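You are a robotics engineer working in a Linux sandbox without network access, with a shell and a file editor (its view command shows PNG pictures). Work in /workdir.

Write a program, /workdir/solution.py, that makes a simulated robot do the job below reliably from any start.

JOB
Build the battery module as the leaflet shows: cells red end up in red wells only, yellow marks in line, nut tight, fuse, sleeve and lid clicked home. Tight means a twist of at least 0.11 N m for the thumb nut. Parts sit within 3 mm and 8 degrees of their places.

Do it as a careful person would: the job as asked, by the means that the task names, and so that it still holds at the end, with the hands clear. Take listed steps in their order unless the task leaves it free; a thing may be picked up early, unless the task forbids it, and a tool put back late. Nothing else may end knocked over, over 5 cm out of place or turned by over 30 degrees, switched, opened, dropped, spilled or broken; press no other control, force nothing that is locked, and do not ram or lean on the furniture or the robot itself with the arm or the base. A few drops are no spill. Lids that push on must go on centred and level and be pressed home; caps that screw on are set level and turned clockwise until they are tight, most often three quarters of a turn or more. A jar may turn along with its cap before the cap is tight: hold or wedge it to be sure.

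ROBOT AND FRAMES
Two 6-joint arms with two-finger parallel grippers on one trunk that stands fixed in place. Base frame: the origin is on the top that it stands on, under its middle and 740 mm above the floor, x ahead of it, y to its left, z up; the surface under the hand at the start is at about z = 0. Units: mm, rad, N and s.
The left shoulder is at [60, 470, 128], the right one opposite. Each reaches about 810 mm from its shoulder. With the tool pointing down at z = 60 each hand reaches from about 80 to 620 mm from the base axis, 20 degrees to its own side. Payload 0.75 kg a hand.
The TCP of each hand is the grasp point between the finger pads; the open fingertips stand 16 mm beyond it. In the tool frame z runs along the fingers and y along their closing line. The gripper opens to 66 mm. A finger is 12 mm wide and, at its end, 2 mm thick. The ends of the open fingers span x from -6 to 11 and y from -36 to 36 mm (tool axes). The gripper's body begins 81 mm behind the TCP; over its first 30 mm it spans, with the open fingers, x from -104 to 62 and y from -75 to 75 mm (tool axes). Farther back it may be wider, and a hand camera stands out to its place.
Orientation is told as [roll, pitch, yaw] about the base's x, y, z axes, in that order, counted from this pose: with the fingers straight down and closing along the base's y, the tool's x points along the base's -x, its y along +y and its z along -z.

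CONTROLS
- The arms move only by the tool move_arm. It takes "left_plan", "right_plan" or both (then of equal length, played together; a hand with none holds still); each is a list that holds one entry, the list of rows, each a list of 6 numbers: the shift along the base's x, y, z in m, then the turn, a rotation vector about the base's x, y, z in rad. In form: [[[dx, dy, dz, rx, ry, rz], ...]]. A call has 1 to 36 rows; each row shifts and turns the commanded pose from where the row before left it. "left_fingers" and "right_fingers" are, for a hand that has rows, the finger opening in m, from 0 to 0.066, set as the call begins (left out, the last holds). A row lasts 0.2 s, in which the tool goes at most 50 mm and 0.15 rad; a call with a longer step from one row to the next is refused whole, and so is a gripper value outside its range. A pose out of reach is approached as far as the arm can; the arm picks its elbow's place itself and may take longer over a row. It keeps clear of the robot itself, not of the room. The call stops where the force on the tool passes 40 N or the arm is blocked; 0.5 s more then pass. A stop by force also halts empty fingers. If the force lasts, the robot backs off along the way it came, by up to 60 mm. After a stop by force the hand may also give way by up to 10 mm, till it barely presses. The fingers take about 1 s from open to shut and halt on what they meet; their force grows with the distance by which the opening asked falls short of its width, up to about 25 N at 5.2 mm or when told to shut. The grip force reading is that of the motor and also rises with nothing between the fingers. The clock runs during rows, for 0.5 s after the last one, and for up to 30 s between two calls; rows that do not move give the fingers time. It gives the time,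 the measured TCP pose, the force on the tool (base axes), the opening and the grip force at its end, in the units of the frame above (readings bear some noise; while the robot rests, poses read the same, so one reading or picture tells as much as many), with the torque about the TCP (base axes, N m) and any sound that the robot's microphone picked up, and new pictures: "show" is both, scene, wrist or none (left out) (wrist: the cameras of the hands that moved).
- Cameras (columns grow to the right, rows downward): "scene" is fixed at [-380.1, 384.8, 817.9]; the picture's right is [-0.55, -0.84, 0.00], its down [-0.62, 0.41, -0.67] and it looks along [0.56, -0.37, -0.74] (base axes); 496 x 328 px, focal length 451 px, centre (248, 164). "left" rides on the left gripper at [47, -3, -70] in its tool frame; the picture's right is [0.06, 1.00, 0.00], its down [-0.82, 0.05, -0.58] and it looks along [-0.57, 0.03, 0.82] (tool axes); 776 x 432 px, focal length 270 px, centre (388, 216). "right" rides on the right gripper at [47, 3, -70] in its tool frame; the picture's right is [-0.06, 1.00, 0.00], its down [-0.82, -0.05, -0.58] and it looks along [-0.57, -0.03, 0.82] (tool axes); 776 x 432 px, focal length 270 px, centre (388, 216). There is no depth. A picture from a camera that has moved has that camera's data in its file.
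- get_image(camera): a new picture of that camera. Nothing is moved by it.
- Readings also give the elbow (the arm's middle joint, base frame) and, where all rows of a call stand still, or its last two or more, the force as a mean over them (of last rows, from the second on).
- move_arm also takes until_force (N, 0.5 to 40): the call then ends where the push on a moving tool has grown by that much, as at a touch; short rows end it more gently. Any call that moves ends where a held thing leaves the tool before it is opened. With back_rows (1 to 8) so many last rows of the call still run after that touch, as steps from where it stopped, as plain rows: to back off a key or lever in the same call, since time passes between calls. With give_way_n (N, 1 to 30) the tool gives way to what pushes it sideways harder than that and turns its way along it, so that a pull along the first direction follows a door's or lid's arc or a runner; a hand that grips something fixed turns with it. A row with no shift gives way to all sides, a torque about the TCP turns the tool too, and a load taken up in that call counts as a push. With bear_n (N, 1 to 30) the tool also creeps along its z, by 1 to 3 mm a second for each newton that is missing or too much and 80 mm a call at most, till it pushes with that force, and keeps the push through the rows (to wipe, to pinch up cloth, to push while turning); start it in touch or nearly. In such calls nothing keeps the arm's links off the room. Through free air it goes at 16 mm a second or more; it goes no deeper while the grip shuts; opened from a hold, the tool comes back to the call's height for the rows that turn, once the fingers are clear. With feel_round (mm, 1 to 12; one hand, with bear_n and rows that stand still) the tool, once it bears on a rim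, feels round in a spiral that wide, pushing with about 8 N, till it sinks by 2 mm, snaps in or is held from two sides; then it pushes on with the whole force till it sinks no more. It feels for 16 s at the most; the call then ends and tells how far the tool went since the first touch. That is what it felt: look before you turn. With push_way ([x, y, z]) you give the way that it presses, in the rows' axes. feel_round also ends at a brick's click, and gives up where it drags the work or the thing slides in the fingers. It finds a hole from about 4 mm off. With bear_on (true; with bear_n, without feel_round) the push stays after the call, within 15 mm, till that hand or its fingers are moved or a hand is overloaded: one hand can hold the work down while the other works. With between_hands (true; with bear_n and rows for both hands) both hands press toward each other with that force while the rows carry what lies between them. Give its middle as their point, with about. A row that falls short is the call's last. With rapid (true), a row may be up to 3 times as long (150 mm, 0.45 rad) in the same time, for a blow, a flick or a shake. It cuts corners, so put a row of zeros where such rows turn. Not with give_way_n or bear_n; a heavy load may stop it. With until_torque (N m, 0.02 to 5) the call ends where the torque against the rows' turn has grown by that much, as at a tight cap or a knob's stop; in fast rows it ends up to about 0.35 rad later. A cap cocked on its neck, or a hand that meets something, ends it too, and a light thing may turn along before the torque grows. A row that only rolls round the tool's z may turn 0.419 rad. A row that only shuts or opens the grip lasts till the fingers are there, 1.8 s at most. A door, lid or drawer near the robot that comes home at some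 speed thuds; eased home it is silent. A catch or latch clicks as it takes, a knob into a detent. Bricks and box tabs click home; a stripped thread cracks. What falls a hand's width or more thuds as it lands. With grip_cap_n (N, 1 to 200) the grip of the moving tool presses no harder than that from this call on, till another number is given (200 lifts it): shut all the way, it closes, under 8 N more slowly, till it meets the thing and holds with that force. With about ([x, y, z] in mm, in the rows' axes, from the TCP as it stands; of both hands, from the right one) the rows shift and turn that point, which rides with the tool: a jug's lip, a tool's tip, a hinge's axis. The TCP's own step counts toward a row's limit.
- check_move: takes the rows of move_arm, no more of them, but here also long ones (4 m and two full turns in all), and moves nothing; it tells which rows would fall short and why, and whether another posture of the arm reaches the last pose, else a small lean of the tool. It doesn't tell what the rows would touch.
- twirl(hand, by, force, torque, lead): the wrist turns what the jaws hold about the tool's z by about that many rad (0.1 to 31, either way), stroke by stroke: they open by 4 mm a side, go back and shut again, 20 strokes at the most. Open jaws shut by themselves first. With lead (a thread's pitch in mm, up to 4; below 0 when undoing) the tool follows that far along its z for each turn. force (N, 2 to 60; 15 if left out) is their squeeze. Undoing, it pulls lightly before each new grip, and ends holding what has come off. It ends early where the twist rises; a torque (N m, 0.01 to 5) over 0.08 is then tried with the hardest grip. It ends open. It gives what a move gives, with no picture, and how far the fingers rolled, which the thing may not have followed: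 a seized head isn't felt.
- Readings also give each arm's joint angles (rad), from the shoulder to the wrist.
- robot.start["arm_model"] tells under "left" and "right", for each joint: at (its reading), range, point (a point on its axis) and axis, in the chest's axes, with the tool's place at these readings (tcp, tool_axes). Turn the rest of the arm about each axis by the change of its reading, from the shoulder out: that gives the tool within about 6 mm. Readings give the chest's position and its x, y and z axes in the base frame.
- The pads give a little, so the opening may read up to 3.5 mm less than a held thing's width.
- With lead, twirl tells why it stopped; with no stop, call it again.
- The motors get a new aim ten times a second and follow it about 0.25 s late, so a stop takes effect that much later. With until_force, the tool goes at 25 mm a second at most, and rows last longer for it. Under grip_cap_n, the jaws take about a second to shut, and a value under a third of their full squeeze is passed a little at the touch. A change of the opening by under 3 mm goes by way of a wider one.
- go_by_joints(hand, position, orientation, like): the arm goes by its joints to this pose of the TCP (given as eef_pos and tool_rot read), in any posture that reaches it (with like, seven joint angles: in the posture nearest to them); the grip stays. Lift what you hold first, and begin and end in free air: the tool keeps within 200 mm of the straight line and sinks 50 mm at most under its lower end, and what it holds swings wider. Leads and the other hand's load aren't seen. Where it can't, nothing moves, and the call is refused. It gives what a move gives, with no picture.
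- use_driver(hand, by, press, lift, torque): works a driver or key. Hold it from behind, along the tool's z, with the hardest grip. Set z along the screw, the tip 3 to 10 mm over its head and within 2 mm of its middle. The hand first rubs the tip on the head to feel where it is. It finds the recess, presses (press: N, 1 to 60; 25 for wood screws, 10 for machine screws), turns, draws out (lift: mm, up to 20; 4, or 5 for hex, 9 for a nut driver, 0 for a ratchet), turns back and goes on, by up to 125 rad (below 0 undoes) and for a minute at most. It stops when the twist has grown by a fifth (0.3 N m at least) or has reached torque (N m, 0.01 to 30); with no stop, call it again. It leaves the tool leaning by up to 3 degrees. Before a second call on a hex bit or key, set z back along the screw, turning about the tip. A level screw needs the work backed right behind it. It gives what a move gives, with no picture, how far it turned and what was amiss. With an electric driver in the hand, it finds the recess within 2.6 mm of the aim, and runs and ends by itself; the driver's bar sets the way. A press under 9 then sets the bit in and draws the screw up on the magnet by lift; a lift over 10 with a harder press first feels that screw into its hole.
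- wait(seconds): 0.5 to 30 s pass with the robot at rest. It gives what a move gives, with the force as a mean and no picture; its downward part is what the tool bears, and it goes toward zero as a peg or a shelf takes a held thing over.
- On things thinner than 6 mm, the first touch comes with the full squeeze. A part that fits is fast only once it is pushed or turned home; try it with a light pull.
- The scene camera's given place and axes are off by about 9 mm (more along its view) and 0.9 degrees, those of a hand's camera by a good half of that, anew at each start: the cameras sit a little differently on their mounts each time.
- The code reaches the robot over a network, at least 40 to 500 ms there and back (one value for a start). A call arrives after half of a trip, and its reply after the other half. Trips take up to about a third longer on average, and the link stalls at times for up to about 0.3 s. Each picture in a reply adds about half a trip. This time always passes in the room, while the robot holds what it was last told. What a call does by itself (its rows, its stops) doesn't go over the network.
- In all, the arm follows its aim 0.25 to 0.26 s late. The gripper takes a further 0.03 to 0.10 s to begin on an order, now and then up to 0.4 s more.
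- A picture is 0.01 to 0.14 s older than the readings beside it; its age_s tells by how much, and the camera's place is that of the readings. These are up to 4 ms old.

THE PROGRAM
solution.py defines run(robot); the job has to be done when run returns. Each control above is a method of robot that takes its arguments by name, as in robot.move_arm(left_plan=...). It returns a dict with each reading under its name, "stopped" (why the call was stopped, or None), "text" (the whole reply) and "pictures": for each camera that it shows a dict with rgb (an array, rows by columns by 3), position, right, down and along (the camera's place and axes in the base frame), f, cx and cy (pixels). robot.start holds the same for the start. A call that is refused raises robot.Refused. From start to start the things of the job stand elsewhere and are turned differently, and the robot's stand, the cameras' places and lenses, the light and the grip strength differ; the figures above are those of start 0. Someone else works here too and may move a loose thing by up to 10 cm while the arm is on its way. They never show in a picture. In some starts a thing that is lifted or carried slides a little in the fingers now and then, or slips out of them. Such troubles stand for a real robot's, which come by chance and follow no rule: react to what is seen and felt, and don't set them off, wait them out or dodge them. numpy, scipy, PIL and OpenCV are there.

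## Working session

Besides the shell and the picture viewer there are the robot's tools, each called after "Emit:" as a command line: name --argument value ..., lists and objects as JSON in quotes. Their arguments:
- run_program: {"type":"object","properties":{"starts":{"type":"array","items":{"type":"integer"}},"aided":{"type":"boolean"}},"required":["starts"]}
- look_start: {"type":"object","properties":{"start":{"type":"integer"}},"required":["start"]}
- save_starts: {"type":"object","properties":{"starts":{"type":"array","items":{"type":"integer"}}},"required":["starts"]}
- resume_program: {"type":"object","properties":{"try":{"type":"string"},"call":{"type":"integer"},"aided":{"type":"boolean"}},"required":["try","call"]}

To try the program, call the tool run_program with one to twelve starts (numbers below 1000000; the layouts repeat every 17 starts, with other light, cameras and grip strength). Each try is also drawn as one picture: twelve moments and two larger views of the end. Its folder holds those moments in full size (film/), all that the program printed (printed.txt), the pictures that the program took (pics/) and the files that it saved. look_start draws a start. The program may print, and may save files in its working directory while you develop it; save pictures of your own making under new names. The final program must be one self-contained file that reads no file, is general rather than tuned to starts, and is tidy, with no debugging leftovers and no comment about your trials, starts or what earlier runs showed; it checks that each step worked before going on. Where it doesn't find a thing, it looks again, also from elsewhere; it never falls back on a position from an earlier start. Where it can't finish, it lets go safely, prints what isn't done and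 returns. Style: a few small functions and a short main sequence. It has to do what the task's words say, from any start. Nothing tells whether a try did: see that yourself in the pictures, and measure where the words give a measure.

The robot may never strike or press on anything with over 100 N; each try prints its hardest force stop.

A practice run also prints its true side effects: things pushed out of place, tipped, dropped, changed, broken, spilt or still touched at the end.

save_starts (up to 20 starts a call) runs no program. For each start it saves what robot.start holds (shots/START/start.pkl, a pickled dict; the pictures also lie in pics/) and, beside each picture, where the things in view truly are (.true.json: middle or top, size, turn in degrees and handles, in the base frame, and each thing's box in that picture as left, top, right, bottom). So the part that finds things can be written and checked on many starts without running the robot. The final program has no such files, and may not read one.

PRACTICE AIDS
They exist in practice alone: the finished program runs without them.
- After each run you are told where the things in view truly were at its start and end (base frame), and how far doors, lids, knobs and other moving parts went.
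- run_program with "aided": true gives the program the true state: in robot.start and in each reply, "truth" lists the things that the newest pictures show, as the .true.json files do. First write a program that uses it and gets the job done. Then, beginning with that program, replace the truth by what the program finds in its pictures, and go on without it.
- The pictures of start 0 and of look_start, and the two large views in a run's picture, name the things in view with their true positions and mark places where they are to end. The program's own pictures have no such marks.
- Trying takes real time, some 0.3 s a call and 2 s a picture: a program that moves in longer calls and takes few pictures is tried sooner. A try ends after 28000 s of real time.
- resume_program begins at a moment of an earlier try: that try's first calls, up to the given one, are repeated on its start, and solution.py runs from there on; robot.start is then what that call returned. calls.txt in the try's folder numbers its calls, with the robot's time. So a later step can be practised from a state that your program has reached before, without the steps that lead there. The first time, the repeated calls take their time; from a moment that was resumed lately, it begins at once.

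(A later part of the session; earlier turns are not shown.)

```bash
cd /workdir && cat src/0* src/10_geometry.py src/20_solids.py src/25_shapes.py
```

```text
"""Builds the battery module with two soft arms that are guided by their hand cameras.

Poses are 4 x 4 matrices in the base frame, in mm. A part's own frame stands on its
lowest point, turned as the part is to sit in the module.
"""
import collections
import contextlib
import copy
import functools
import itertools

import cv2
import numpy as np
from numpy.linalg import inv, norm
from scipy.optimize import least_squares
from scipy.spatial.distance import cdist
from scipy.spatial.transform import Rotation
from scipy.stats import qmc

UP = np.array([0.0, 0.0, 1.0])


class Trouble(Exception):
    """A step did not go as meant."""


# ---------------------------------------------------------------- poses

def shift(x=0.0, y=0.0, z=0.0):
    return np.array([[1, 0, 0, x], [0, 1, 0, y], [0, 0, 1, z], [0, 0, 0, 1.0]])


def turn_x(angle):
    c, s = np.cos(angle), np.sin(angle)
    return np.array([[1, 0, 0, 0], [0, c, -s, 0], [0, s, c, 0], [0, 0, 0, 1]])


def turn_y(angle):
    c, s = np.cos(angle), np.sin(angle)
    return np.array([[c, 0, s, 0], [0, 1, 0, 0], [-s, 0, c, 0], [0, 0, 0, 1]])


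def turn_z(angle):
    c, s = np.cos(angle), np.sin(angle)
    return np.array([[c, -s, 0, 0], [s, c, 0, 0], [0, 0, 1, 0], [0, 0, 0, 1]])


def pointing(yaw, lean=0.0):
    """A tool whose camera faces the way of yaw and whose fingers lean that way from straight down."""
    return turn_z(yaw) @ turn_y(np.pi - lean)


def carry(pose, points):
    return np.asarray(points, float) @ pose[:3, :3].T + pose[:3, 3]


def nudge(pose, step):
    """The pose after a shift and a turn (rotation vector) in its own axes."""
    change = shift(*step[:3])
    change[:3, :3] = cv2.Rodrigues(np.array(step[3:], float))[0]
    return pose @ change


def between(pose, other):
    """The nudge that leads from one pose to the other."""
    change = inv(pose) @ other
    return np.r_[change[:3, 3], Rotation.from_matrix(change[:3, :3]).as_rotvec()]


def scatter(frame, reach, count=1500):
    """Moves that fill a range evenly; its reach is in mm and mrad of the frame's axes."""
    steps = np.zeros((count, 6))
    steps[:, np.nonzero(reach)[0]] = 2 * qmc.Halton(np.count_nonzero(reach), scramble=False).random(count) - 1
    steps *= reach * MILLI
    moves = np.tile(np.eye(4), (count, 1, 1))
    moves[:, :3, 3], moves[:, :3, :3] = steps[:, :3], Rotation.from_rotvec(steps[:, 3:]).as_matrix()
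    return frame @ moves @ inv(frame)


def heading(vector):
    return np.arctan2(vector[1], vector[0])


def around(count):
    return np.arange(count) * 2 * np.pi / count


# ---------------------------------------------------------------- kinematics

UPPER_ARM, FOREARM, HAND, CRANK = 305.9, 300.0, 199.75, 0.1959
JOINT_LOW = np.array([-2.9, -1.5, 0.52, -2.6, 0.25, -2.92])
JOINT_HIGH = np.array([2.9, 1.15, 2.75, 2.6, 2.12, 2.92])
FRICTION_BAND = np.array([4.4, 11.2, 5.9, 2.0, 1.5, 4.0]) / 1000
MILLI = np.array([1, 1, 1, 1e-3, 1e-3, 1e-3])


def forward(q):
    """The tool's pose from the shoulder."""
    upper, fore = q[1] + CRANK, q[1] + q[2]
    wrist = shift(UPPER_ARM * np.sin(upper) + FOREARM * np.sin(fore), 0,
                  UPPER_ARM * np.cos(upper) + FOREARM * np.cos(fore))
    return turn_z(q[0]) @ wrist @ turn_y(fore) @ turn_z(q[3]) @ turn_y(q[4]) @ turn_z(q[5]) @ shift(z=HAND)


def inverse(pose):
    """The joint angles for a tool pose from the shoulder; a stretched arm where it is too far."""
    wrist = pose[:3, 3] - HAND * pose[:3, 2]
    bend = np.arccos(np.clip((wrist @ wrist - UPPER_ARM ** 2 - FOREARM ** 2) / (2 * UPPER_ARM * FOREARM), -1, 1))
    upper = (np.arctan2(np.hypot(*wrist[:2]), wrist[2])
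             - np.arctan2(FOREARM * np.sin(bend), UPPER_ARM + FOREARM * np.cos(bend)))
    hand = (turn_z(heading(wrist)) @ turn_y(upper + bend)).T @ pose
    return np.array([heading(wrist), upper - CRANK, bend + CRANK, heading(hand[:, 2]),
                     np.arccos(np.clip(hand[2, 2], -1, 1)), np.arctan2(hand[2, 1], -hand[2, 0])])


def sag(q):
    """How far the arm's weight bends the joints from their aim."""
    upper, fore = np.sin(q[1] + CRANK), np.sin(q[1] + q[2])
    out = (turn_y(q[1] + q[2]) @ turn_z(q[3]) @ turn_y(q[4]))[0, 2]
    return np.array([0, 26.5 * upper + 2.3 * fore + 7.6 * out, 13.4 * fore - 6.2 * out, 0, 4.5 * out, 0]) / 1000


def within_limits(q):
    return bool((q > JOINT_LOW).all() and (q < JOINT_HIGH).all())



# ---------------------------------------------------------------- solids

# each paint in the shade and in full light; the table's also stands for any background
PAINTS = dict(table=((55, 70, 78), (130, 162, 188)), red=((60, 8, 7), (175, 55, 52)),
              white=((70, 74, 72), (225, 230, 226)), black=((11, 12, 14), (46, 51, 54)),
              steel=((75, 79, 78), (175, 180, 178)), grey=((58, 66, 70), (140, 148, 148)),
              blue=((19, 32, 57), (46, 88, 160)), yellow=((96, 86, 20), (215, 192, 45)),
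              teal=((16, 53, 43), (52, 156, 120)), green=((22, 62, 34), (47, 126, 68)),
              brass=((48, 50, 27), (150, 126, 62)), pink=((72, 44, 61), (185, 116, 152)),
              slate=((9, 11, 16), (54, 62, 75)), bar=((60, 69, 86), (90, 101, 125)),
              dark=((1, 1, 1), (16, 16, 12)), finger=((14, 16, 18), (55, 58, 58)))
PAINT = {name: number for number, name in enumerate(PAINTS)}
FAR = 1e9


def strokes(starts, ends):
    """Points along straight edges, with the edges' directions."""
    points, ways = [], []
    for start, end in zip(np.array(starts, float), np.array(ends, float)):
        length = norm(end - start)
        count = int(np.clip(length / 2, 0, 16))
        points.append(np.linspace(start, end, count + 2)[1:-1])
        ways.append(np.tile((end - start) / length, (count, 1)))
    return np.vstack(points), np.vstack(ways)


class Solid:
    """A simple shape whose side, top and bottom each have one paint."""

    def __init__(self, paints, at):
        names = paints.split()
        self.paints = np.array([PAINT[name] for name in (names + names[-1:] * 2)[:3]])
        self.pose = shift(*at)


class Rod(Solid):
    def __init__(self, paints, low, high, radius, at=(0, 0), bore=0.0):
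        super().__init__(paints, at)
        self.low, self.high, self.radius, self.bore = low, high, radius, bore

    def hit(self, eye, rays):
        """How far each ray runs to this solid, and the paint that it meets."""
        square, along = (rays[:, :2] ** 2).sum(1) + 1e-12, rays[:, :2] @ eye[:2]

        def crossings(radius):
            root = np.sqrt(np.maximum(along ** 2 - square * (eye[:2] @ eye[:2] - radius ** 2), 0))
            return (-along - root) / square, (-along + root) / square

        ends = (np.array([[self.low], [self.high]]) - eye[2]) / (rays[:, 2] + 1e-12)
        first, last = crossings(self.radius)
        enter, leave = np.maximum(ends.min(0), first), np.minimum(ends.max(0), last)
        if self.bore:
            first, last = crossings(self.bore)
            enter = np.where((enter > first) & (enter < last), last, enter)
        face = np.where(enter == ends.min(0), 1 + (rays[:, 2] > 0), 0)
        return np.where((enter < leave) & (enter > 0), enter, FAR), self.paints[face]

    def edges(self, eye):
        angles = heading(eye) + np.array([1, -1]) * np.arccos(min(1, self.radius / (norm(eye[:2]) + 1e-9)))
        flanks = self.radius * np.c_[np.cos(angles), np.sin(angles), [0, 0]]
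        points, ways = strokes(flanks + self.low * UP, flanks + self.high * UP)
        for radius, height in itertools.product(filter(None, (self.radius, self.bore)), (self.low, self.high)):
            angles = around(60 if radius > 25 else 24 if radius > 4.8 else 12)
            points = np.vstack([points, np.c_[radius * np.cos(angles), radius * np.sin(angles), height + 0 * angles]])
            ways = np.vstack([ways, np.c_[-np.sin(angles), np.cos(angles), 0 * angles]])
        return points, ways


class Block(Solid):
    def __init__(self, paints, low, high, outline, at=(0, 0), top_outline=None):
        super().__init__(paints, at)
        bottom = np.insert(np.array(outline, float), 2, low, axis=1)
        top = np.insert(np.array(top_outline or outline, float), 2, high, axis=1)
        sides = np.cross(np.roll(bottom, -1, 0) - bottom, top - bottom)
        self.normals = np.vstack([sides, UP, -UP])
        self.levels = np.r_[(sides * bottom).sum(1), high, -low]
        self.faces = np.r_[[0] * len(sides), 1, 2]
        self.lines = strokes([*top, *bottom, *bottom], [*np.roll(top, -1, 0), *np.roll(bottom, -1, 0), *top])

    def hit(self, eye, rays):
        slopes = self.normals @ rays.T
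        runs = (self.levels - self.normals @ eye)[:, None] / (slopes + 1e-12)
        entries = np.where(slopes < 0, runs, -FAR)
        enter, leave = entries.max(0), np.where(slopes >= 0, runs, FAR).min(0)
        return np.where((enter < leave) & (enter > 0), enter, FAR), self.paints[self.faces[entries.argmax(0)]]

    def edges(self, _):
        return self.lines


def oblong(length, width):
    return [(x * length / 2, y * width / 2) for x, y in ((-1, -1), (1, -1), (1, 1), (-1, 1))]


def placed(solids, pose):
    moved = [copy.copy(solid) for solid in solids]
    for solid in moved:
        solid.pose = pose @ solid.pose
    return moved


def cast(solids, eye, rays):
    """How far each ray runs to the nearest solid, and the paint that it meets there."""
    depth, paint = np.full(len(rays), FAR), np.zeros(len(rays), int)
    for solid in solids:
        axes = solid.pose[:3, :3]
        run, met = solid.hit((eye - solid.pose[:3, 3]) @ axes, rays @ axes)
        depth, paint = np.minimum(depth, run), np.where(run < depth, met, paint)
    return depth, paint


def edges_of(solids, eye):
    """Points on the solids' edges and outlines as seen from the eye, with their directions."""
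    points, ways = [], []
    for solid in solids:
        axes = solid.pose[:3, :3]
        own_points, own_ways = solid.edges((eye - solid.pose[:3, 3]) @ axes)
        points.append(carry(solid.pose, own_points))
        ways.append(own_ways @ axes.T)
    return np.vstack(points), np.vstack(ways)


# ---------------------------------------------------------------- shapes of the things

def label_strip(paint, low, high):
    return [Block(paint, low, high, [(-43.2 * np.cos(angle), -43.2 * np.sin(angle)) for angle in half])
            for half in (np.linspace(-0.72, 0, 4), np.linspace(0, 0.72, 4))]


def fingers(opening):
    finger = Block('finger', -60, 12.8, [(-27, 7.6), (26.5, 7.6), (23.4, 37.3), (-27, 37.3)], (0, opening / 2),
                   [(-0.5, 0), (9.6, 0), (9.4, 1.8), (-0.5, 1.8)])
    return [finger] + placed([finger], np.diag([1.0, -1, 1, 1]))


WELLS = [(0.0, 0.0, 'red')] + [(24.7 * np.cos(angle), 24.7 * np.sin(angle), paint)
                               for paint, first in (('red', np.pi / 6), ('white', np.pi / 2))
                               for angle in first + around(3)]
PINS = [(-22, 0), (22, 0)]
SOCKET = -27
BOARD_OUTLINE = [(27.5, 26), (10, 37), (-10, 37), (-27.5, 26), (-27.5, -26), (-10, -37), (10, -37), (27.5, -26)]
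CHIPS = [(-19, 14, 8, 6), (-8, 24, 6, 8), (8, 24, 10, 10), (19, 14, 8, 6), (-19, -14, 4, 8), (19, -14, 4, 8)]

FOOT_SHAPE = [Block('grey steel', 0, 8, oblong(120, 130)), Rod('black', 8, 26, 43), Rod('black', 26, 32.5, 39),
              Block('yellow', 8, 24, oblong(8.2, 10.2), (-47, 0)), Block('blue', 8, 17.8, oblong(8.1, 23.8), (48, 0)),
              *[Block('blue', 8, 17.8, oblong(23.8, 8.1), (0, y)) for y in (-48, 48)],
              *[Block('blue', 8, 17.8, oblong(10.1, 8.2), (-49, y)) for y in (-9.7, 9.7)],
              *[Rod(paint, 29, 53, 12.5, (x, y), bore=10.95) for x, y, paint in WELLS]]
CELL_SHAPE = [Rod('teal', 0.8, 68.7, 10.6), Rod('red teal', 60.4, 68.8, 10.62), Rod('teal red', 68, 69.9, 9.63),
              Rod('steel', 69, 70, 4.2), Rod('teal steel', 0, 2, 8.9)]
PLATE_SHAPE = [Rod('white', 10, 14, 38), Rod('white', 14, 30, 7), Rod('steel', 30, 50, 2.8),
               Block('yellow', 14, 14.2, oblong(6.8, 11.8), (-33.4, 0)),
               *[Rod('brass', 14, 41, 2.3, pin) for pin in PINS],
               *[Block('grey', 14, 14.2, oblong(32, 10), (0, y)) for y in (-20, 20)]]
PILLAR_SHAPE = [Rod('brass', 0, 16, 5.95), Rod('dark', -0.01, 16.01, 2.7)]
BOARD_SHAPE = [Block('black', 0, 6.4, BOARD_OUTLINE), Block('green', 6.4, 8, BOARD_OUTLINE),
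               *[Block('black', 8, 8.5, oblong(length, width), (x, y)) for x, y, length, width in CHIPS],
               *[Rod('dark', 7, 8.01, 3.05, hole) for hole in PINS + [(0, 0)]],
               *[Block('white', 8, 15, oblong(2.5, 17.6), (x, SOCKET)) for x in (-8.55, 8.55)],
               *[Block('white', 8, 15, oblong(19.6, 2.5), (0, SOCKET + y)) for y in (-7.55, 7.55)]]
NUT_SHAPE = [Rod('brass', 0, 8.5, 6.9), Rod('black', 8.5, 20, 12.35), Rod('dark', -0.01, 20.01, 3.1)]
FUSE_SHAPE = [Block('pink', 0, 24, oblong(13.7, 11.75)), Block('white', 23, 24.05, oblong(11.4, 9.35))]
SLEEVE_SHAPE = [Rod('black', 0, 135, 43, bore=40), Rod('dark', 0, 0.1, 40),
                *label_strip('white', 54, 94.5), *label_strip('blue', 94.5, 105)]
LID_SHAPE = [Rod('slate', 0, 7, 38.4), Rod('slate', 7, 9, 43), Rod('slate', 9, 15, 41.1),
             Block('slate bar', 14, 15.05, oblong(8, 67))]
cat: 'src/0*': No such file or directory
```

```bash
cd /workdir && cat src/30_vision.py
```

```text
# ---------------------------------------------------------------- seeing

Fit = collections.namedtuple('Fit', 'pose share count information')


def balanced(rgb):
    """The picture with exposure and colour cast evened out by the table's blue."""
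    image = rgb.astype(np.float32)
    pixels = image[::4, ::4].reshape(-1, 3)
    red, green, blue = np.log(pixels + 1).T
    table = pixels[(green > 4.1) & (blue - red > 0.15) & (blue - red < 0.75) & (blue > green) & (green > red + 0.05)]
    return image * np.float32((110, 140, 165) / np.median(table, 0)) if len(table) > 100 else image


def tint(colours):
    logs = np.log(np.asarray(colours, np.float32) + 15)
    return np.stack([logs[..., 0] - logs[..., 1], logs[..., 2] - logs[..., 1], 0.3 * logs.mean(-1)], -1)


def likeness_table(shade, light):
    """For all tints, how well they go with a paint in any light and with some gloss on it."""
    tints, table = TINT_CORNER + TINT_STEP * np.indices(TINT_SIZE).reshape(3, -1).T, 0
    for gloss, mirrored in itertools.product((0, 0.1, 0.22, 0.36), ((130, 162, 188), (250, 250, 250))):
        known = tint((1 - gloss) * np.geomspace(shade, light, 7) + gloss * np.array(mirrored))
        gaps = (cdist(tints, known) / (0.08 + 0.08 * norm(known[:, :2], axis=1))).min(1)
        table = np.maximum(table, (1 - 1.5 * gloss) * np.exp(-0.5 * gaps ** 2))
    return table.reshape(TINT_SIZE)


TINT_CORNER, TINT_STEP, TINT_SIZE = np.float32([-1.4, -1.6, 0.8]), 0.04, (75, 65, 24)
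LIKENESS = np.float32([likeness_table(*paint) for paint in PAINTS.values()])
MEAN_TINTS = tint(list(PAINTS.values())).mean(1)


def likeness(tints, paints):
    cells = np.clip((tints - TINT_CORNER) / TINT_STEP + 0.5, 0, np.float32(TINT_SIZE) - 1).astype(int)
    return LIKENESS[paints, cells[..., 0], cells[..., 1], cells[..., 2]]


def edge_likeness(sides, paints):
    """How well the tints on the two sides of places go with the edge between two paints."""
    paints = paints[:, :, None]
    own, other = likeness(sides, paints), likeness(sides, paints[::-1])
    own = np.where(paints == 0, np.maximum(own, 0.7 * (1 - other)), own)
    first, second = MEAN_TINTS[paints]
    passage = ((sides[1] - sides[0]) * (second - first)).sum(-1) / (((second - first) ** 2).sum(-1) + 1e-3)
    return np.sqrt(own[0] * own[1]) * np.where(paints.min(0) == 0, 1, np.clip(3 * passage, 0, 1))


def sample(image, pixels):
    pixels = pixels.astype(np.float32)
    return cv2.remap(image, pixels[..., 0], pixels[..., 1], cv2.INTER_LINEAR, borderMode=cv2.BORDER_REPLICATE)


class View:
    """A picture of a hand camera, in which shapes are fitted to the edges that it shows."""

    def __init__(self, arm, picture):
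        self.arm, self.q, self.opening = arm, arm.q, arm.opening
        self.image, self.shown = balanced(picture['rgb']), {}
        self.focal, self.centre = picture['f'], np.array([picture['cx'], picture['cy']]) - 0.5
        self.locate()

    def locate(self):
        """Takes the camera's place from what is now known of the arm."""
        self.tool = self.arm.tool_at(self.q)
        self.camera = self.tool @ self.arm.mount
        self.eye = self.camera[:3, 3]
        self.fingers = placed(fingers(self.opening), self.tool)

    def project(self, points):
        local = (np.asarray(points) - self.eye) @ self.camera[:3, :3]
        return local[..., :2] / np.maximum(local[..., 2:], 1) * self.focal + self.centre

    def rays(self, pixels):
        return np.c_[(pixels - self.centre) / self.focal, np.ones(len(pixels))] @ self.camera[:3, :3].T

    def frames(self, pixels):
        return (np.abs(pixels - self.centre) < self.centre - 3).all(-1)

    def outline(self, solids, others):
        """The solids' visible edges: points, their normals in the picture and the paints on both sides."""
        points, ways = edges_of(solids, self.eye)
        pixels = self.project(points)
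        normals = (self.project(points + 0.1 * ways) - pixels)[:, ::-1] * [1, -1]
        normals /= norm(normals, axis=1, keepdims=True) + 1e-9
        across = np.vstack([pixels + step * normals for step in (-1.6, -0.4, 0.4, 1.6)])
        depths, paints = (each.reshape(4, -1) for each in cast(solids + others, self.eye, self.rays(across)))
        depth = (points - self.eye) @ self.camera[:3, 2]
        clear = (paints[1] != paints[2]) & (paints[0] == paints[1]) & (paints[2] == paints[3])
        clear &= (paints != PAINT['finger']).all(0) | (not others)
        shown = clear & (depths[1:3].max(0) > depth - 0.7) & (depths[1:3].min(0) > depth - 6) & self.frames(pixels)
        return points[shown], normals[shown], paints[1:3, shown]

    def trace(self, pixels, normals, paints, reach):
        """Where the picture passes from one paint to the other near each pixel, and whether it does."""
        steps = np.arange(-reach - 2, reach + 2.1, 0.5)
        line = pixels[:, None] + steps[:, None] * normals[:, None]
        colours = sum(sample(self.image, line + k * (normals[:, ::-1] * [1, -1])[:, None]) for k in (-1, 0, 1)) / 3
        tints = tint(colours)
        alike = edge_likeness(np.array([tints[:, :-8], tints[:, 8:]]), paints)
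        slope = norm(np.sqrt(colours[:, 5:-3]) - np.sqrt(colours[:, 3:-5]), axis=2)
        peak = (slope[:, 1:-1] >= slope[:, 2:]) & (slope[:, 1:-1] > slope[:, :-2])
        score = peak * (np.sqrt(slope) * alike * (slope > 0.35))[:, 1:-1]
        best, rows = score.argmax(1), np.arange(len(pixels))
        before, at, after = (slope[rows, best + k] for k in range(3))
        offsets = steps[5 + best] + 0.25 * (before - after) / np.minimum(before - 2 * at + after, -1e-6)
        found = score[rows, best] > 0.15
        return pixels + (found * offsets)[:, None] * normals, found

    def match(self, shape, pose, others, reach):
        """The shape's edge points in its own frame, their normals, and where and whether they are seen."""
        points, normals, paints = self.outline(placed(shape, pose), self.fingers + list(others))
        if not len(points):
            return points, normals, normals, np.zeros(0, bool)
        return (carry(inv(pose), points), normals, *self.trace(self.project(points), normals, paints, reach))

    def misses(self, pose, points, normals, targets, found):
        """By how many pixels the edges miss their targets, and how a nudge of the pose changes that."""
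        seen = inv(self.camera) @ pose
        local = carry(seen, points)
        pulls = np.c_[normals, -(normals * local[:, :2]).sum(1) / local[:, 2]] * self.focal / local[:, 2:] @ seen[:3, :3]
        return ((targets - self.project(carry(pose, points))) * normals).sum(1), np.c_[pulls, np.cross(points, pulls)], found

    def scores(self, solids, moves, others, blur):
        """How well the solids' edges match the picture after each of the moves, give or take blur pixels."""
        points, normals, paints = self.outline(solids, self.fingers + list(others))
        if len(points) < 6:
            return np.zeros(len(moves))
        some = np.linspace(0, len(points) - 1, min(len(points), 64)).astype(int)
        points, aside = points[some], normals[some] @ self.camera[:3, :2].T
        aside *= (points - self.eye) @ self.camera[:3, 2:3] * blur / self.focal
        spots = self.project(np.inner([points - aside, points + aside], moves[:, :3, :3]) + moves[:, :3, 3])
        sides = tint([sample(self.image, side) for side in spots])
        return np.where(self.frames(spots[0]), edge_likeness(sides, paints[:, some]), 0.2).mean(0)

    def steepness(self):
        """How steeply each pixel looks down; zero at the fingers and toward the horizon."""
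        rows, columns = self.image.shape[:2]
        rays = self.rays(np.mgrid[1.5:rows:4, 1.5:columns:4][::-1].reshape(2, -1).T)
        down = -rays[:, 2] / norm(rays, axis=1) * (cast(self.fingers, self.eye, rays)[0] == FAR)
        down = cv2.erode(np.float32(down * (down > 0.4)).reshape(rows // 4, -1), np.ones((5, 5)))
        return cv2.resize(down, (columns, rows), interpolation=cv2.INTER_NEAREST)

    def showing(self, paint):
        """How well each pixel goes with the paint, weighted by its steepness."""
        if paint not in self.shown:
            self.shown[paint] = np.float16(likeness(tint(cv2.blur(self.image, (3, 3))), PAINT[paint]) * self.steepness)
        return np.float32(self.shown[paint])


def fit_shape(views, shape, guess, spread, others=(), reaches=(6, 3, 2, 2)):
    """The shape's pose; spread tells how far off the guess may be, in mm and mrad of its own axes."""
    pose, trust = guess, np.diag(1 / (spread * MILLI) ** 2)
    for reach in reaches:
        matches = [view.match(shape, pose, others, reach) for view in views]
        for turn in range(5):
            misses, slopes, found = map(np.concatenate, zip(*(view.misses(pose, *match)
                                                             for view, match in zip(views, matches))))
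            weights = found / (1 + (misses / max(0.6, reach / 2 / (1 + turn))) ** 2) ** 2
            information = slopes.T @ (weights[:, None] * slopes) + trust
            pull = slopes.T @ (weights * misses) - trust @ between(guess, pose)
            pose = nudge(pose, np.linalg.solve(information, pull))
    count = (found & (np.abs(misses) < 0.8 + 0.2 * len(views))).sum()
    return Fit(pose, count / (len(found) + 4), count, information)


def seek_shape(views, shape, guess, spread, moves, others=(), blur=2.5):
    """The best fit near the guess, or else after one of the moves."""
    best = fit_shape(views, shape, guess, spread, others)
    if best.share < 0.7:
        scores = sum(view.scores(placed(shape, guess), moves, others, blur) for view in views)
        for move in moves[np.argsort(-scores)[:3]]:
            fit = fit_shape(views, shape, move @ guess, spread, others)
            best = fit if fit.share > best.share + 0.05 and fit.count > best.count else best
    return best
```

```bash
cd /workdir && cat src/40_arm.py src/45_ways.py src/50_parts.py src/55_bench.py
```

```text
# ---------------------------------------------------------------- the arms

def camera_pose(picture):
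    pose = shift(*picture['position'])
    pose[:3, :3] = Rotation.from_matrix(np.c_[picture['right'], picture['down'], picture['along']]).as_matrix()
    return pose


class Arm:
    """One arm. It keeps the commanded pose (aim), the joints' slack and the errors of its readings."""

    # camera mount, joint zeros and stand, in mm and mrad
    ERROR_SPREAD = np.array([5, 5, 10, 12, 12, 12, 40, 40, 40, 40, 40, 40, 30, 30, 3, 15, 15])

    def __init__(self, robot, hand):
        self.robot, self.hand, self.side = robot, hand, 1 if hand == 'left' else -1
        self.shoulder = shift(60, 470 * self.side, 128)
        self.sightings, self.clicks, self.slack = [], 0, np.zeros(6)
        self.read(robot.start)
        self.given_mount = inv(self.shoulder @ forward(self.q)) @ camera_pose(robot.start['pictures'][hand])
        self.assume(np.zeros(17))
        self.aim = shift(*forward(self.q - sag(self.q))[:3, 3]) @ pointing(0)

    def assume(self, errors):
        self.errors, self.zeros = errors, errors[6:12] / 1000
        self.mount = nudge(self.given_mount, errors[:6] * MILLI)
        self.stand = nudge(self.shoulder, np.r_[errors[12:], 0] * MILLI)

    def tool_at(self, q):
        return self.stand @ forward(q + self.zeros)

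    def joints_for(self, pose):
        return inverse(inv(self.stand) @ pose) - self.zeros

    @property
    def tool(self):
        return self.tool_at(self.q)

    def note(self, view, fit, of_fingers=False):
        """Keeps a sighting of the foot, or of the own fingers, for the calibration."""
        doubt = 0.25 * inv(fit.information) + np.diag((MILLI * [0.3, 0.3, 0.3, 2, 2, 2]) ** 2)
        self.sightings.append((None if of_fingers else view.q, inv(view.camera) @ fit.pose,
                               np.linalg.cholesky(inv(doubt)).T))

    def calibrate(self, foot):
        def misses(errors):
            self.assume(errors)
            return np.concatenate([errors / self.ERROR_SPREAD] + [
                weight @ between(np.eye(4) if q is None else inv(self.tool_at(q)) @ foot, self.mount @ seen)
                for q, seen, weight in self.sightings])

        self.assume(least_squares(misses, self.errors, loss='soft_l1', f_scale=2, ftol=1e-4,
                                  x_scale=self.ERROR_SPREAD).x)

    def read(self, reply):
        self.reply, self.opening = reply, reply[f'{self.hand}_gripper_width']
        self.upthrust = reply[f'{self.hand}_wrist_force'][2]
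        self.clicks += 'click' in reply['text']
        pose = shift(*reply[f'{self.hand}_eef_pos'])
        pose[:3, :3] = Rotation.from_euler('xyz', reply[f'{self.hand}_tool_rot']).as_matrix()
        self.q = inverse(inv(self.shoulder) @ pose @ pointing(0))

    def send(self, aims, opening=None, **options):
        """Leads the commanded pose through the aims, in rows that are short enough."""
        rows, aim_before, q_before = [], inverse(self.aim), self.q
        for aim in aims:
            step = aim[:3, 3] - self.aim[:3, 3]
            turn = Rotation.from_matrix(aim[:3, :3] @ self.aim[:3, :3].T).as_rotvec()
            count = int(max(norm(step) / 48, norm(turn) / 0.145)) + 1
            step = np.round(step / count, 1)
            rows += [[*(step / 1000).tolist(), *(turn / count).tolist()]] * count
            self.aim = shift(*(self.aim[:3, 3] + count * step - aim[:3, 3])) @ aim
        if opening is not None:
            options[f'{self.hand}_fingers'] = float(np.clip(opening, 0, 66)) / 1000
        for first in range(0, len(rows), 36):
            self.read(self.robot.move_arm(**{f'{self.hand}_plan': [rows[first:first + 36]]}, **options))
            short = [key for key in self.reply if 'out of reach' in key]
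            if self.reply['stopped'] or short:
                self.aim, self.slack = forward(self.q), np.zeros(6)
                raise Trouble(self.reply['stopped'] or short[0])
        asked, went = inverse(self.aim) - aim_before, self.q - q_before
        self.slack = np.where((np.abs(went) > 1e-3) & (asked * went > 0), np.sign(went) * FRICTION_BAND,
                              np.clip(self.slack + asked - went, -FRICTION_BAND, FRICTION_BAND))

    def follow(self, path, **options):
        """Goes through the joint angles of the path, aiming off by the sag and the friction."""
        aims, slack = [], self.slack
        for before, q in zip([self.q, *path], path):
            slack = np.clip(slack + 3 * (q - before), -FRICTION_BAND, FRICTION_BAND)
            aims.append(forward(q - sag(q) + 0.8 * slack))
        self.send(aims + aims[-1:], **options)

    def line(self, start, end, pace=30):
        """Joint angles along a straight way of the tool."""
        step = between(start, end)
        count = int(max(norm(step[:3]), 300 * norm(step[3:])) / pace) + 1
        return [self.joints_for(nudge(start, step * (k + 1) / count)) for k in range(count)]

    def swing(self, start, end):
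        """Joint angles along an even turn of all joints."""
        probes = [self.tool_at(q) for q in np.linspace(start, end, 6)]
        steps = [between(*pair) for pair in zip(probes, probes[1:])]
        count = int(5 * max(max(norm(step[:3]) / 36, norm(step[3:]) / 0.12) for step in steps)) + 1
        return list(np.linspace(start, end, count + 1)[1:])

    def push(self, step, pace=4, **options):
        """Shifts the commanded pose, and leaves the tool to follow as far as it can."""
        step = (forward(self.joints_for(shift(*step) @ self.tool)) - forward(self.q))[:3, 3]
        count = int(norm(step) / pace) + 1
        aims = [shift(*(step * (k + 1) / count)) @ self.aim for k in range(count)]
        self.send(aims + aims[-1:], **options)

    def steer(self, wanted, **options):
        """Shifts the tool a little, aiming so much farther as the joints' slack will swallow."""
        tool, step = self.tool, np.array(wanted, float)
        rates = np.array([self.joints_for(shift(*axis) @ tool) - self.q for axis in np.eye(3)]).T
        levers = np.array([self.tool_at(self.q + each / 1000)[:3, 3] - tool[:3, 3] for each in np.eye(6)]).T * 1000
        for _ in range(60):
            wound = self.slack + rates @ step
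            step += 0.6 * (wanted - levers @ (wound - np.clip(wound, -FRICTION_BAND, FRICTION_BAND)))
        self.push(step, **options)

    def anchor(self):
        """Reckons the commanded pose afresh from where the tool hangs in free air."""
        self.aim = forward(self.q - sag(self.q) + 0.8 * self.slack)

    def grip(self, opening, **options):
        self.send([self.aim] * 2, opening, **options)

    def look(self):
        picture = self.robot.get_image(camera=self.hand)['pictures'][self.hand]
        self.q = inverse(inv(self.shoulder) @ camera_pose(picture) @ inv(self.given_mount))
        return View(self, picture)


# ---------------------------------------------------------------- keeping clear

MAP_CORNER, MAP_STEP, MAP_SIZE = np.array([-250, -800]), 2, np.array([520, 800])
MARGINS = np.array([1, 4, 9, 18])
HAND_BODY = np.array([(x, y, -76) for x in (-25, 0, 25) for y in np.linspace(-78, 78, 11)]
                     + [(x, y, -73) for x in (45, 64) for y in (-10, 10)]
                     + [(x, y, z) for x, z in ((-45, -88), (-65, -86), (-90, -86), (-112, -108)) for y in (-25, 0, 25)]
                     + [(x, y, z) for x in (-35, 35) for y in (-35, 35) for z in (-150, -190, -230)])
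FINGER_LEVELS = np.array([0, 5, 10, 16, 24, 34, 46, 60, 74])
HAND_MARGINS = np.r_[[2] * len(HAND_BODY), np.tile(FINGER_LEVELS > 30, 12)]
TIP = 16.0


def hand_points(opening):
    """Points on the outside of the hand, in the tool's frame."""
    up = FINGER_LEVELS
    return np.vstack([HAND_BODY] + [np.c_[across, finger * (opening / 2 + thick), TIP - up]
                                    for across in (-5 - 0.3 * up, 1 + 0 * up, 8 + 0.25 * up)
                                    for finger in (-1, 1) for thick in (0 * up, np.maximum(2, 0.5 + 0.48 * up))])


def map_cells(points):
    return tuple(np.clip(np.rint((points[:, :2] - MAP_CORNER) / MAP_STEP), 0, MAP_SIZE - 1).astype(int).T)


def stamp(heights, solids):
    """Raises the height map to the top of the solids."""
    corners = edges_of(solids, 1e5 * UP)[0]
    low, high = corners.min(0) // MAP_STEP * MAP_STEP, corners.max(0) + MAP_STEP
    spots = np.mgrid[low[0]:high[0]:MAP_STEP, low[1]:high[1]:MAP_STEP, 0:1].reshape(3, -1).T
    np.maximum.at(heights, map_cells(spots), 1e5 * (1 - cast(solids, 1e5 * UP, spots - 1e5 * UP)[0]))


class Room:
    """The heights of all that stands on the table, grown by each of the margins."""

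    def __init__(self, heights):
        discs = [cv2.getStructuringElement(cv2.MORPH_ELLIPSE, (int(margin // MAP_STEP * 2 + 1),) * 2)
                 for margin in MARGINS]
        self.heights = np.array([cv2.dilate(heights, disc) + 0.7 * margin for disc, margin in zip(discs, MARGINS)])

    def overlap(self, points, margins):
        """By how much the points would have to rise to be clear."""
        return (self.heights[(margins, *map_cells(points))] - points[:, 2]).max()

    def route(self, arm, goal, body):
        """Joint angles that lead up, across and down to the goal, no higher than it takes to pass."""
        ends, options = (arm.tool, goal), []
        for pull, rise in itertools.product((0, 0.15, 0.3), range(0, 260, 15)):
            level = min(end[2, 3] for end in ends) + rise
            tops = [shift(*(pull * (arm.stand - end)[:2, 3]), max(0, level - end[2, 3])) @ end for end in ends]
            up, down = (np.clip(arm.line(end, top), JOINT_LOW, JOINT_HIGH) for end, top in zip(ends, tops))
            across = arm.swing(up[-1], down[-1])
            probes = np.linspace(up[-1], down[-1], 2 * len(across) + 1)
            overlap = max(self.overlap(carry(arm.tool_at(q), body), 3) for q in probes)
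            options.append((overlap, [*up, *across, *down[-2::-1], arm.joints_for(goal)]))
            if overlap < 0:
                break
        return min(options, key=lambda option: option[0])[1]


# ---------------------------------------------------------------- the parts and the leaflet's steps

Grip = collections.namedtuple('Grip', 'pose width opening')
Kind = collections.namedtuple('Kind', 'name shape paint middle radius postures turns grips')
Step = collections.namedtuple('Step', 'kind host place entry force')


class Part:
    def __init__(self, kind, pose):
        self.kind, self.pose = kind, pose

    @property
    def solids(self):
        return placed(self.kind.shape, self.pose)

    @property
    def middle(self):
        return carry(self.pose, self.kind.middle * UP)

    def covers(self, point):
        """Whether the point lies in or under the part."""
        eye = point + 1000 * UP
        return cast(self.solids, eye, point + [(0, 0, 0), (3, 0, 0), (-2, 3, 0), (-2, -3, 0)] - eye)[0].min() < 1.003


def solids_near(parts, point):
    """The solids of those parts that may hide the point or stand behind it."""
    return [solid for part in parts if norm((part.middle - point)[:2]) < 70 + 2 * part.kind.radius
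            for solid in part.solids]


def overturned(height):
    return shift(z=height) @ turn_x(np.pi)


def turns(count, height=None):
    """The poses in which a part is the same as before: turned and, with its height given, overturned."""
    return [turn_z(angle) @ end for angle in around(count) for end in ends(height)]


def ends(height):
    return [np.eye(4)] + ([overturned(height)] if height else [])


def grips(point, depth, width, spare, yaws, leans, height=None):
    """Holds on a point of a part, with the fingertips so deep beyond it; yaws and leans in degrees."""
    return [Grip(end @ shift(*point) @ pointing(*np.radians(angles)) @ shift(z=depth - TIP), width, width + spare)
            for angles in itertools.product(yaws, leans) for end in ends(height)]


def tilted(tilts, rolls=(0,)):
    return [turn_z(yaw) @ turn_y(np.radians(tilt)) @ turn_z(np.radians(roll))
            for yaw, tilt, roll in itertools.product(around(12), tilts, rolls)]


# ways in which a part may rest, each with the mrad by which it may be tilted further
UPRIGHT, EITHER_END = ([np.eye(4)], 15), (ends(1), 15)
TURNED, PROPPED, LYING, ASLANT = (tilted([0]), 15), (tilted([0]), 250), (tilted([90]), 15), (tilted([25, 65, 115, 155]), 250)

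ANY_YAW, SMALL_LEANS = range(0, 360, 15), (-30, -15, 0, 15, 30, 45)
FOOT = Kind('foot', FOOT_SHAPE, 'red', 45, 35, [], turns(1), [])
CELL = Kind('cell', CELL_SHAPE, 'teal', 35, 12, [EITHER_END, LYING], turns(24),
            grips((0, 0, 62), 8, 21, 16, ANY_YAW, SMALL_LEANS, 70))
PLATE = Kind('link plate', PLATE_SHAPE, 'white', 12, 38, [TURNED], turns(1),
             grips((0, 0, 25), 7, 14, 14, (0, 180), SMALL_LEANS))
PILLAR = Kind('pillar', PILLAR_SHAPE, 'brass', 8, 7, [UPRIGHT, LYING], turns(24, 16),
              grips((0, 0, 11), 6, 12, 14, ANY_YAW, SMALL_LEANS, 16))
BOARD = Kind('control board', BOARD_SHAPE, 'green', 10, 32, [PROPPED], turns(1),
             grips((0, 0, 5), 3, 55, 11, (0, 180), (0,)))
NUT = Kind('thumb nut', NUT_SHAPE, 'black', 13, 13, [UPRIGHT], turns(24), grips((0, 0, 14), 4, 25, 14, ANY_YAW, (0,)))
FUSE = Kind('fuse', FUSE_SHAPE, 'pink', 12, 9, [TURNED, (tilted([90], (0, 90)), 15)], turns(2),
            grips((0, 0, 19), 7, 12, 16, (0, 180), SMALL_LEANS) + grips((0, 0, 19), 7, 14, 14, (90, 270), SMALL_LEANS))
SLEEVE = Kind('sleeve', SLEEVE_SHAPE, 'black', 120, 43, [TURNED], turns(1),
              [grip._replace(pose=turn @ grip.pose) for turn in turns(24)
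               for grip in grips((0, 41.5, 125), 10, 3, 16, (0, 180), SMALL_LEANS)])
LID = Kind('lid', LID_SHAPE, 'slate', 9, 43, [TURNED], turns(2), grips((0, 0, 11), 5, 8, 14, (90, 270), (-15, 0, 15, 30)))

STEPS = [*[Step(CELL, FOOT, shift(x, y, 25) @ (np.eye(4) if paint == 'red' else overturned(70)), 28, 0)
           for x, y, paint in WELLS],
         Step(PLATE, FOOT, shift(z=85), 10, 0),
         *[Step(PILLAR, PLATE, shift(*pin, 14), 27, 0) for pin in PINS],
         Step(BOARD, PLATE, shift(z=30), 20, 0),
         Step(NUT, BOARD, shift(z=8), 12, 0),
         Step(FUSE, BOARD, shift(0, SOCKET, 8), 7, 20),
         Step(SLEEVE, FOOT, shift(z=26), 122, 25),
         Step(LID, SLEEVE, shift(z=128), 7, 25)]


# ---------------------------------------------------------------- what is known of the bench

def own_body():
    """The robot's post and the bases of its arms."""
    post = [Rod('black', 0, 110, 48), Rod('black', 0, 250, 34), Rod('black', 0, 600, 34, (-40, 0))]
    return post + [Rod('black', 0, top, radius, (60, y)) for y in (-470, 470) for top, radius in ((12, 100), (150, 62))]


class Bench:
    def __init__(self, robot):
        self.arms = [Arm(robot, 'left'), Arm(robot, 'right')]
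        self.loose, self.built = [], []
        self.fixed = np.zeros(MAP_SIZE, np.float32)
        stamp(self.fixed, own_body())

    def room(self, without=None):
        heights = self.fixed.copy()
        for part in self.loose + self.built:
            if part is not without:
                stamp(heights, part.solids)
        return Room(heights)

    def near(self, part):
        return solids_near([other for other in self.loose + self.built if other is not part], part.middle)

    def host(self, step):
        return next(part for part in self.built if part.kind is step.host)
```

```bash
cd /workdir && cat src/60_finding.py src/70_plan.py src/80_handling.py src/85_survey.py
```

```text
# ---------------------------------------------------------------- finding things

UNCALIBRATED = np.array([20, 20, 20, 100, 100, 100])
FOOT_SCATTER = np.array([16, 16, 0, 0, 0, 170])
MAP_SPOTS = MAP_CORNER + MAP_STEP * np.moveaxis(np.indices(MAP_SIZE), 0, -1)
WITHIN_REACH = np.float32(np.hypot(MAP_SPOTS[..., 0] - 60, np.abs(MAP_SPOTS[..., 1]) - 470) < 680)


def overhead(view, image, height):
    """An image of the view as it lies on the map, if all that it shows is at that height."""
    plane = [[0, MAP_STEP, MAP_CORNER[0]], [MAP_STEP, 0, MAP_CORNER[1]], [0, 0, height], [0, 0, 1]]
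    lens = np.c_[view.focal * np.eye(3, 2), [*view.centre, 1]]
    return cv2.warpPerspective(image, lens @ inv(view.camera)[:3] @ plane, MAP_SIZE[::-1].tolist(),
                               flags=cv2.WARP_INVERSE_MAP | cv2.INTER_LINEAR)


def blobs(views, paint, height, radius, count):
    """The points at a height where the views agree best on a patch of the paint."""
    weights = sum(overhead(view, view.steepness, height) for view in views)
    votes = sum(overhead(view, view.showing(paint), height) for view in views) / (weights + 0.7)
    inner, outer = (cv2.GaussianBlur(votes, (0, 0), size * radius / MAP_STEP) for size in (0.5, 1.5))
    patches = (inner - outer) * WITHIN_REACH
    for _ in range(count):
        _, best, _, cell = cv2.minMaxLoc(patches)
        if best > 0.05:
            yield np.r_[MAP_CORNER + MAP_STEP * np.array(cell[::-1]), height]
        cv2.circle(patches, cell, int(1.7 * radius / MAP_STEP), 0, -1)


def best_views(views, paint, point, others):
    """The views that show the point best."""
    def worth(view):
        pixel = view.project(point)
        open_way = cast(others, view.eye, (point - view.eye)[None])[0][0] > 0.97
        shown = sample(view.steepness + view.showing(paint), pixel[None, None])[0, 0]
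        return view.frames(pixel) * (0.2 + open_way) * shown / norm(point - view.eye)

    return sorted(views, key=worth, reverse=True)[:3]


def find_foot(views):
    """The best sighting of the foot in the views of an arm whose errors are not yet known."""
    for yaw in np.radians([0, 20, -20, 40, -40]):
        fits = []
        for view in views:
            for point in blobs([view], 'red', 45, 35, 2):
                guess = shift(*point[:2]) @ turn_z(yaw)
                fits.append(seek_shape([view], FOOT_SHAPE, guess, UNCALIBRATED, scatter(guess, FOOT_SCATTER)))
        best = max(fits, key=lambda fit: fit.share * fit.count, default=None)
        if best and best.share > 0.5:
            return shift(*best.pose[:2, 3]) @ turn_z(heading(best.pose[:, 0]))
    return None


def leeway(kind, pose, spread):
    """A spread along the base's axes as one along the part's own; a round part is not turned."""
    own = (spread.reshape(2, 3) @ np.abs(pose[:3, :3])).ravel()
    return own if len(kind.turns) < 4 else np.r_[own[:5], 1]


def find_at(views, kind, point, postures, others):
    """The best fit of a part whose middle is near the point; it tries the postures till one fits well."""
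    views, fits = best_views(views, kind.paint, point, others), []
    for rests, tilt in postures:
        guesses, reach = [], 4 + kind.radius / 5
        moves = scatter(shift(*point), np.array([reach, reach, 8, 0, 0, 270]), 700)
        for rest in rests:
            pose = shift(*(point - carry(rest, kind.middle * UP))) @ rest
            scores = sum(view.scores(placed(kind.shape, pose), moves, others, 1.8) for view in views)
            guesses.append((scores.max(), moves[scores.argmax()] @ pose))
        spread = np.array([6, 6, 6, tilt, tilt, 200])
        fits += [fit_shape(views, kind.shape, guess, leeway(kind, guess, spread), others, (4, 3, 2, 2))
                 for _, guess in sorted(guesses, key=lambda guess: -guess[0])[:3]]
        if max(fit.share for fit in fits) > 0.7:
            break
    return max(fits, key=lambda fit: fit.share)


def find_parts(views, kind, count, known, anyhow=False):
    """Up to so many parts of a kind besides the known ones; anyhow: also aslant and on top of things."""
    searches = [(kind.middle + 4, kind.postures), (kind.radius, kind.postures[1:])]
    searches += [(height, kind.postures + [ASLANT]) for height in range(15, 150, 20) if anyhow]
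    finds = []
    for height, postures in searches:
        for point in blobs(views, kind.paint, height, kind.radius, 2 * count + 5) if postures else ():
            sure = [part for share, part in finds if share > 0.55]
            if len(sure) >= count:
                return sure
            if not any(part.covers(point) for part in known + sure):
                fit = find_at(views, kind, point, postures, solids_near(known + sure, point))
                finds.append((fit.share, Part(kind, fit.pose)))
    parts = []
    for share, part in sorted(finds, key=lambda find: -find[0]):
        if share > 0.4 and not any(other.covers(part.middle) for other in known + parts):
            parts.append(part)
    return parts[:count]


def hidden_heights(views):
    """For each place, up to which height no view has seen bare table through it."""
    heights, hidden = np.zeros(MAP_SIZE, np.float32), True
    hues = [tint(cv2.blur(view.image, (3, 3))) - MEAN_TINTS[0] for view in views]
    tables = [cv2.erode(np.uint8((norm(hue * [1, 1, 0.4], axis=2) < 0.1) & (view.steepness > 0)), None)
              for view, hue in zip(views, hues)]
    for level in range(0, 260, 20):
        hidden &= sum(overhead(view, table, level) for view, table in zip(views, tables)) == 0
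        heights[hidden] = level + 20
    return heights

# ---------------------------------------------------------------- choosing a hold

Plan = collections.namedtuple('Plan', 'cost arm grip goal')


def strain(arm, pose, rise):
    """A cost for the arm's posture at the pose and above it; endless where it cannot get there."""
    if pose[2, 2] > -0.2 or abs(pose[2, 1]) > 0.55:
        return np.inf
    low, high = arm.joints_for(pose), arm.joints_for(shift(z=rise) @ pose)
    spare = np.min([low - JOINT_LOW, high - JOINT_LOW, JOINT_HIGH - low, JOINT_HIGH - high], axis=0)
    if spare.min() < 0:
        return np.inf
    return 6 * np.maximum(0.35 - spare, 0).sum() + 0.7 * abs(low[3]) + 0.15 * abs(low[5]) + 5 * (1 + pose[2, 2])


def crowding(room, pose, opening, drop=0.0):
    """A cost for how near the hand comes to other things; endless where it would touch them."""
    points = carry(pose, hand_points(opening))
    overlap = room.overlap(points, HAND_MARGINS)
    if overlap > drop:
        return np.inf
    close = room.overlap(points + max(overlap, 0) * UP, HAND_MARGINS + 1)
    return max(overlap, 0) / 4 + np.clip(close, 0, 12) / 4


def remembered(function):
    """The function of a pose, worked out once for each pose."""
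    known = {}

    def lookup(pose):
        key = np.rint(pose * 500 + 0.123).astype(int).tobytes()
        if key not in known:
            known[key] = function(pose)
        return known[key]

    return lookup


def effort(arm, room, opening, rise, drop=0.0):
    """The function that gives the whole cost of having the tool at a pose."""
    def cost(pose):
        posture = strain(arm, pose, rise)
        return posture + crowding(room, pose, opening, drop) if posture < np.inf else posture

    return remembered(cost)


def best_transfer(arms, room, kind, start, goal, rise):
    """The easiest way to bring a part from start to goal in one hold."""
    best = Plan(np.inf, None, None, None)
    for arm, (width, opening) in itertools.product(arms, {grip[1:] for grip in kind.grips}):
        taking = effort(arm, room, opening, 45)
        leaving = effort(arm, room, width + 6, rise, 20 * (kind is CELL))
        for grip in kind.grips:
            cost = taking(start @ grip.pose) if grip[1:] == (width, opening) else np.inf
            for turn in kind.turns if cost < best.cost else ():
                total = cost + 1.5 * leaving(goal @ turn @ grip.pose)
                if total < best.cost:
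                    best = Plan(total, arm, grip, goal @ turn)
    return best


# ---------------------------------------------------------------- handling

ON_TABLE = np.array([6, 6, 1.5, 20, 20, 200])
IN_HAND = np.array([2, 2, 2, 60, 60, 100])
IN_MODULE = np.array([1.5, 1.5, 1, 6, 6, 20])
SLIDING = np.array([6, 0, 11, 0, 200, 0])
TOUCH = 7.5
SEARCH = [(0, 0, 0)] * 2 + [(radius * np.cos(2.4 * k), radius * np.sin(2.4 * k), 0)
                            for k, radius in enumerate(np.linspace(0.5, 1.5, 12))]


def travel(bench, arm, goal, load=None, **options):
    """Brings the tool to the goal, clear of all things; load is the part in the hand."""
    body = hand_points(max(arm.opening, options.get('opening', 0)))
    if load:
        body = np.vstack([body, carry(arm.held, edges_of(load.kind.shape, 1e3 * UP)[0][::4])])
    arm.follow(bench.room(load).route(arm, goal, body), **options)


def park(bench, arm):
    home = shift(300, 450 * arm.side, 250) @ pointing(0, 0.3)
    if norm((arm.tool - home)[:3, 3]) > 40:
        travel(bench, arm, home)


def glide(arm, point, pace=3.0, steering=0.75, force=TOUCH):
    """Goes down to the point, keeping above it, till the tool is there or is borne; gives the height that is left."""
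    for _ in range(80):
        miss = point - arm.tool[:3, 3]
        if miss[2] > -0.7 or arm.upthrust > force:
            break
        step = np.r_[steering * np.clip(miss[:2], -4, 4), max(miss[2], -pace)]
        arm.steer(step) if steering else arm.push(step)
    return arm.tool[2, 3] - point[2]


def sight(bench, view, part, spread, moves=None):
    """Corrects the part's pose by a picture, and tells which share of its edges the picture shows."""
    spread = spread * [1, 1, 1, 1, 1, 1 if len(part.kind.turns) < 4 else 0.01]
    moves = scatter(part.pose, 2 * spread * [1, 1, 0, 0, 0, 0], 400) if moves is None else moves
    fit = seek_shape([view], part.kind.shape, part.pose, spread, moves, bench.near(part))
    if fit.share > 0.35:
        part.pose = fit.pose
    return fit.share


def sight_load(bench, arm, part):
    view = arm.look()
    part.pose = view.tool @ arm.held
    sight(bench, view, part, IN_HAND, shift(z=-6) @ scatter(view.tool @ shift(z=10), SLIDING, 3000))
    arm.held = inv(view.tool) @ part.pose
    return view


def pick(bench, part, plan):
    arm, grip = plan.arm, plan.grip
    park(bench, bench.arms[arm is bench.arms[0]])
    travel(bench, arm, shift(z=45) @ part.pose @ grip.pose, opening=max(grip.opening, 50))
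    sight(bench, arm.look(), part, ON_TABLE)
    arm.follow(arm.line(arm.tool, shift(z=22) @ part.pose @ grip.pose, 10), opening=grip.opening)
    sight(bench, arm.look(), part, ON_TABLE / 2)
    glide(arm, (part.pose @ grip.pose)[:3, 3], 8)
    arm.grip(0)
    arm.held = inv(arm.tool) @ part.pose
    if abs(arm.opening + 1.5 - grip.width) > 4:
        raise Trouble(f'the {part.kind.name} is not in the fingers')
    arm.steer(25 * UP)
    sight_load(bench, arm, part)


def take_aim(bench, arm, part, host, place):
    """Looks at the held part and its place; gives the tool's point at which the part's lower end is there."""
    sight(bench, sight_load(bench, arm, part), host, IN_MODULE)
    lower_end = [0, 0, 70 * (place[2, 2] < 0), 1]
    return arm.tool[:3, 3] + (host.pose @ place - part.pose)[:3] @ lower_end


def insert(bench, arm, part, step, place, stop):
    host, level = bench.host(step), step.entry
    travel(bench, arm, shift(z=level + 26) @ host.pose @ place @ inv(arm.held), part)
    take_aim(bench, arm, part, host, place)
    for offset in SEARCH:
        arm.follow(arm.line(arm.tool, shift(z=level + 15) @ host.pose @ place @ inv(arm.held), 5))
        seat = take_aim(bench, arm, part, host, place)
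        glide(arm, seat + offset + (level + 5) * UP, 4)
        seat = take_aim(bench, arm, part, host, place)
        left = glide(arm, seat + offset + (level - 4) * UP, 2.5)
        say('   mouth', offset, 'miss', arm.tool[:3, 3] - seat - level * UP)
        if left < 2:
            glide(arm, seat + stop * UP, 4, 0, TOUCH + 4)
        level = arm.tool[2, 3] - seat[2]
        if level < max(stop, 0) + 3:
            return seat
        say('   blocked', level, arm.tool[:3, 3] - take_aim(bench, arm, part, host, place))
    raise Trouble(f'the {part.kind.name} does not go in')


# ---------------------------------------------------------------- looking round

def glance(arm, pose):
    """A picture from as near to the pose as the arm gets, on a way high above all things."""
    with contextlib.suppress(Trouble):
        arm.follow(arm.swing(arm.q, np.clip(arm.joints_for(pose), JOINT_LOW, JOINT_HIGH)), opening=66)
    return arm.look()


def sweep(arm, aside=0.0):
    """Pictures of the arm's half of the table."""
    stations = [(1.3, -1), (1.3, 1), (0.75, 1), (0.75, -1), (0.2, -1), (0.2, 1), (-0.35, 1), (-0.35, -1)]
    return [glance(arm, arm.shoulder @ turn_z((aside - way) * arm.side) @ shift(350, 0, 125) @ pointing(1.15 * turn, -0.1))
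            for way, turn in stations]


def vantages(bench, arm, point):
    """Poses of many kinds, high above all things, from which the camera sees the point beside the fingers."""
    room, outward = Room(bench.fixed), heading(point - arm.shoulder[:3, 3])
    for yaw, lean in ((0, 0.75), (0.8, 0.55), (1.5, 0.3), (0, 0), (-1.5, 0.3), (-0.8, 0.55), (0, 0.35)):
        camera = pointing(outward + yaw, lean) @ arm.mount
        way = camera[:3, :3] @ [0, -0.3, 1]
        eye = point + way * (205 + camera[2, 3] - point[2]) / way[2]
        pose = shift(*(eye - camera[:3, 3])) @ pointing(outward + yaw, lean)
        pose = arm.tool_at(np.clip(arm.joints_for(pose), JOINT_LOW, JOINT_HIGH))
        if pose[2, 3] > 180 and room.overlap(carry(pose, HAND_BODY), 3) < 0:
            yield pose


def learn_from(view, foot):
    """Calibrates the view's arm by the foot, if the view shows it."""
    view.locate()
    for guess in [foot] + [shift(*(point - foot[:3, 3])[:2]) @ foot for point in blobs([view], 'red', 45, 35, 1)]:
        fit = seek_shape([view], FOOT_SHAPE, guess, UNCALIBRATED, scatter(guess, FOOT_SCATTER))
        if fit.share > 0.55 and fit.count > 100:
            view.arm.note(view, fit)
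            view.arm.calibrate(foot)
            return
```

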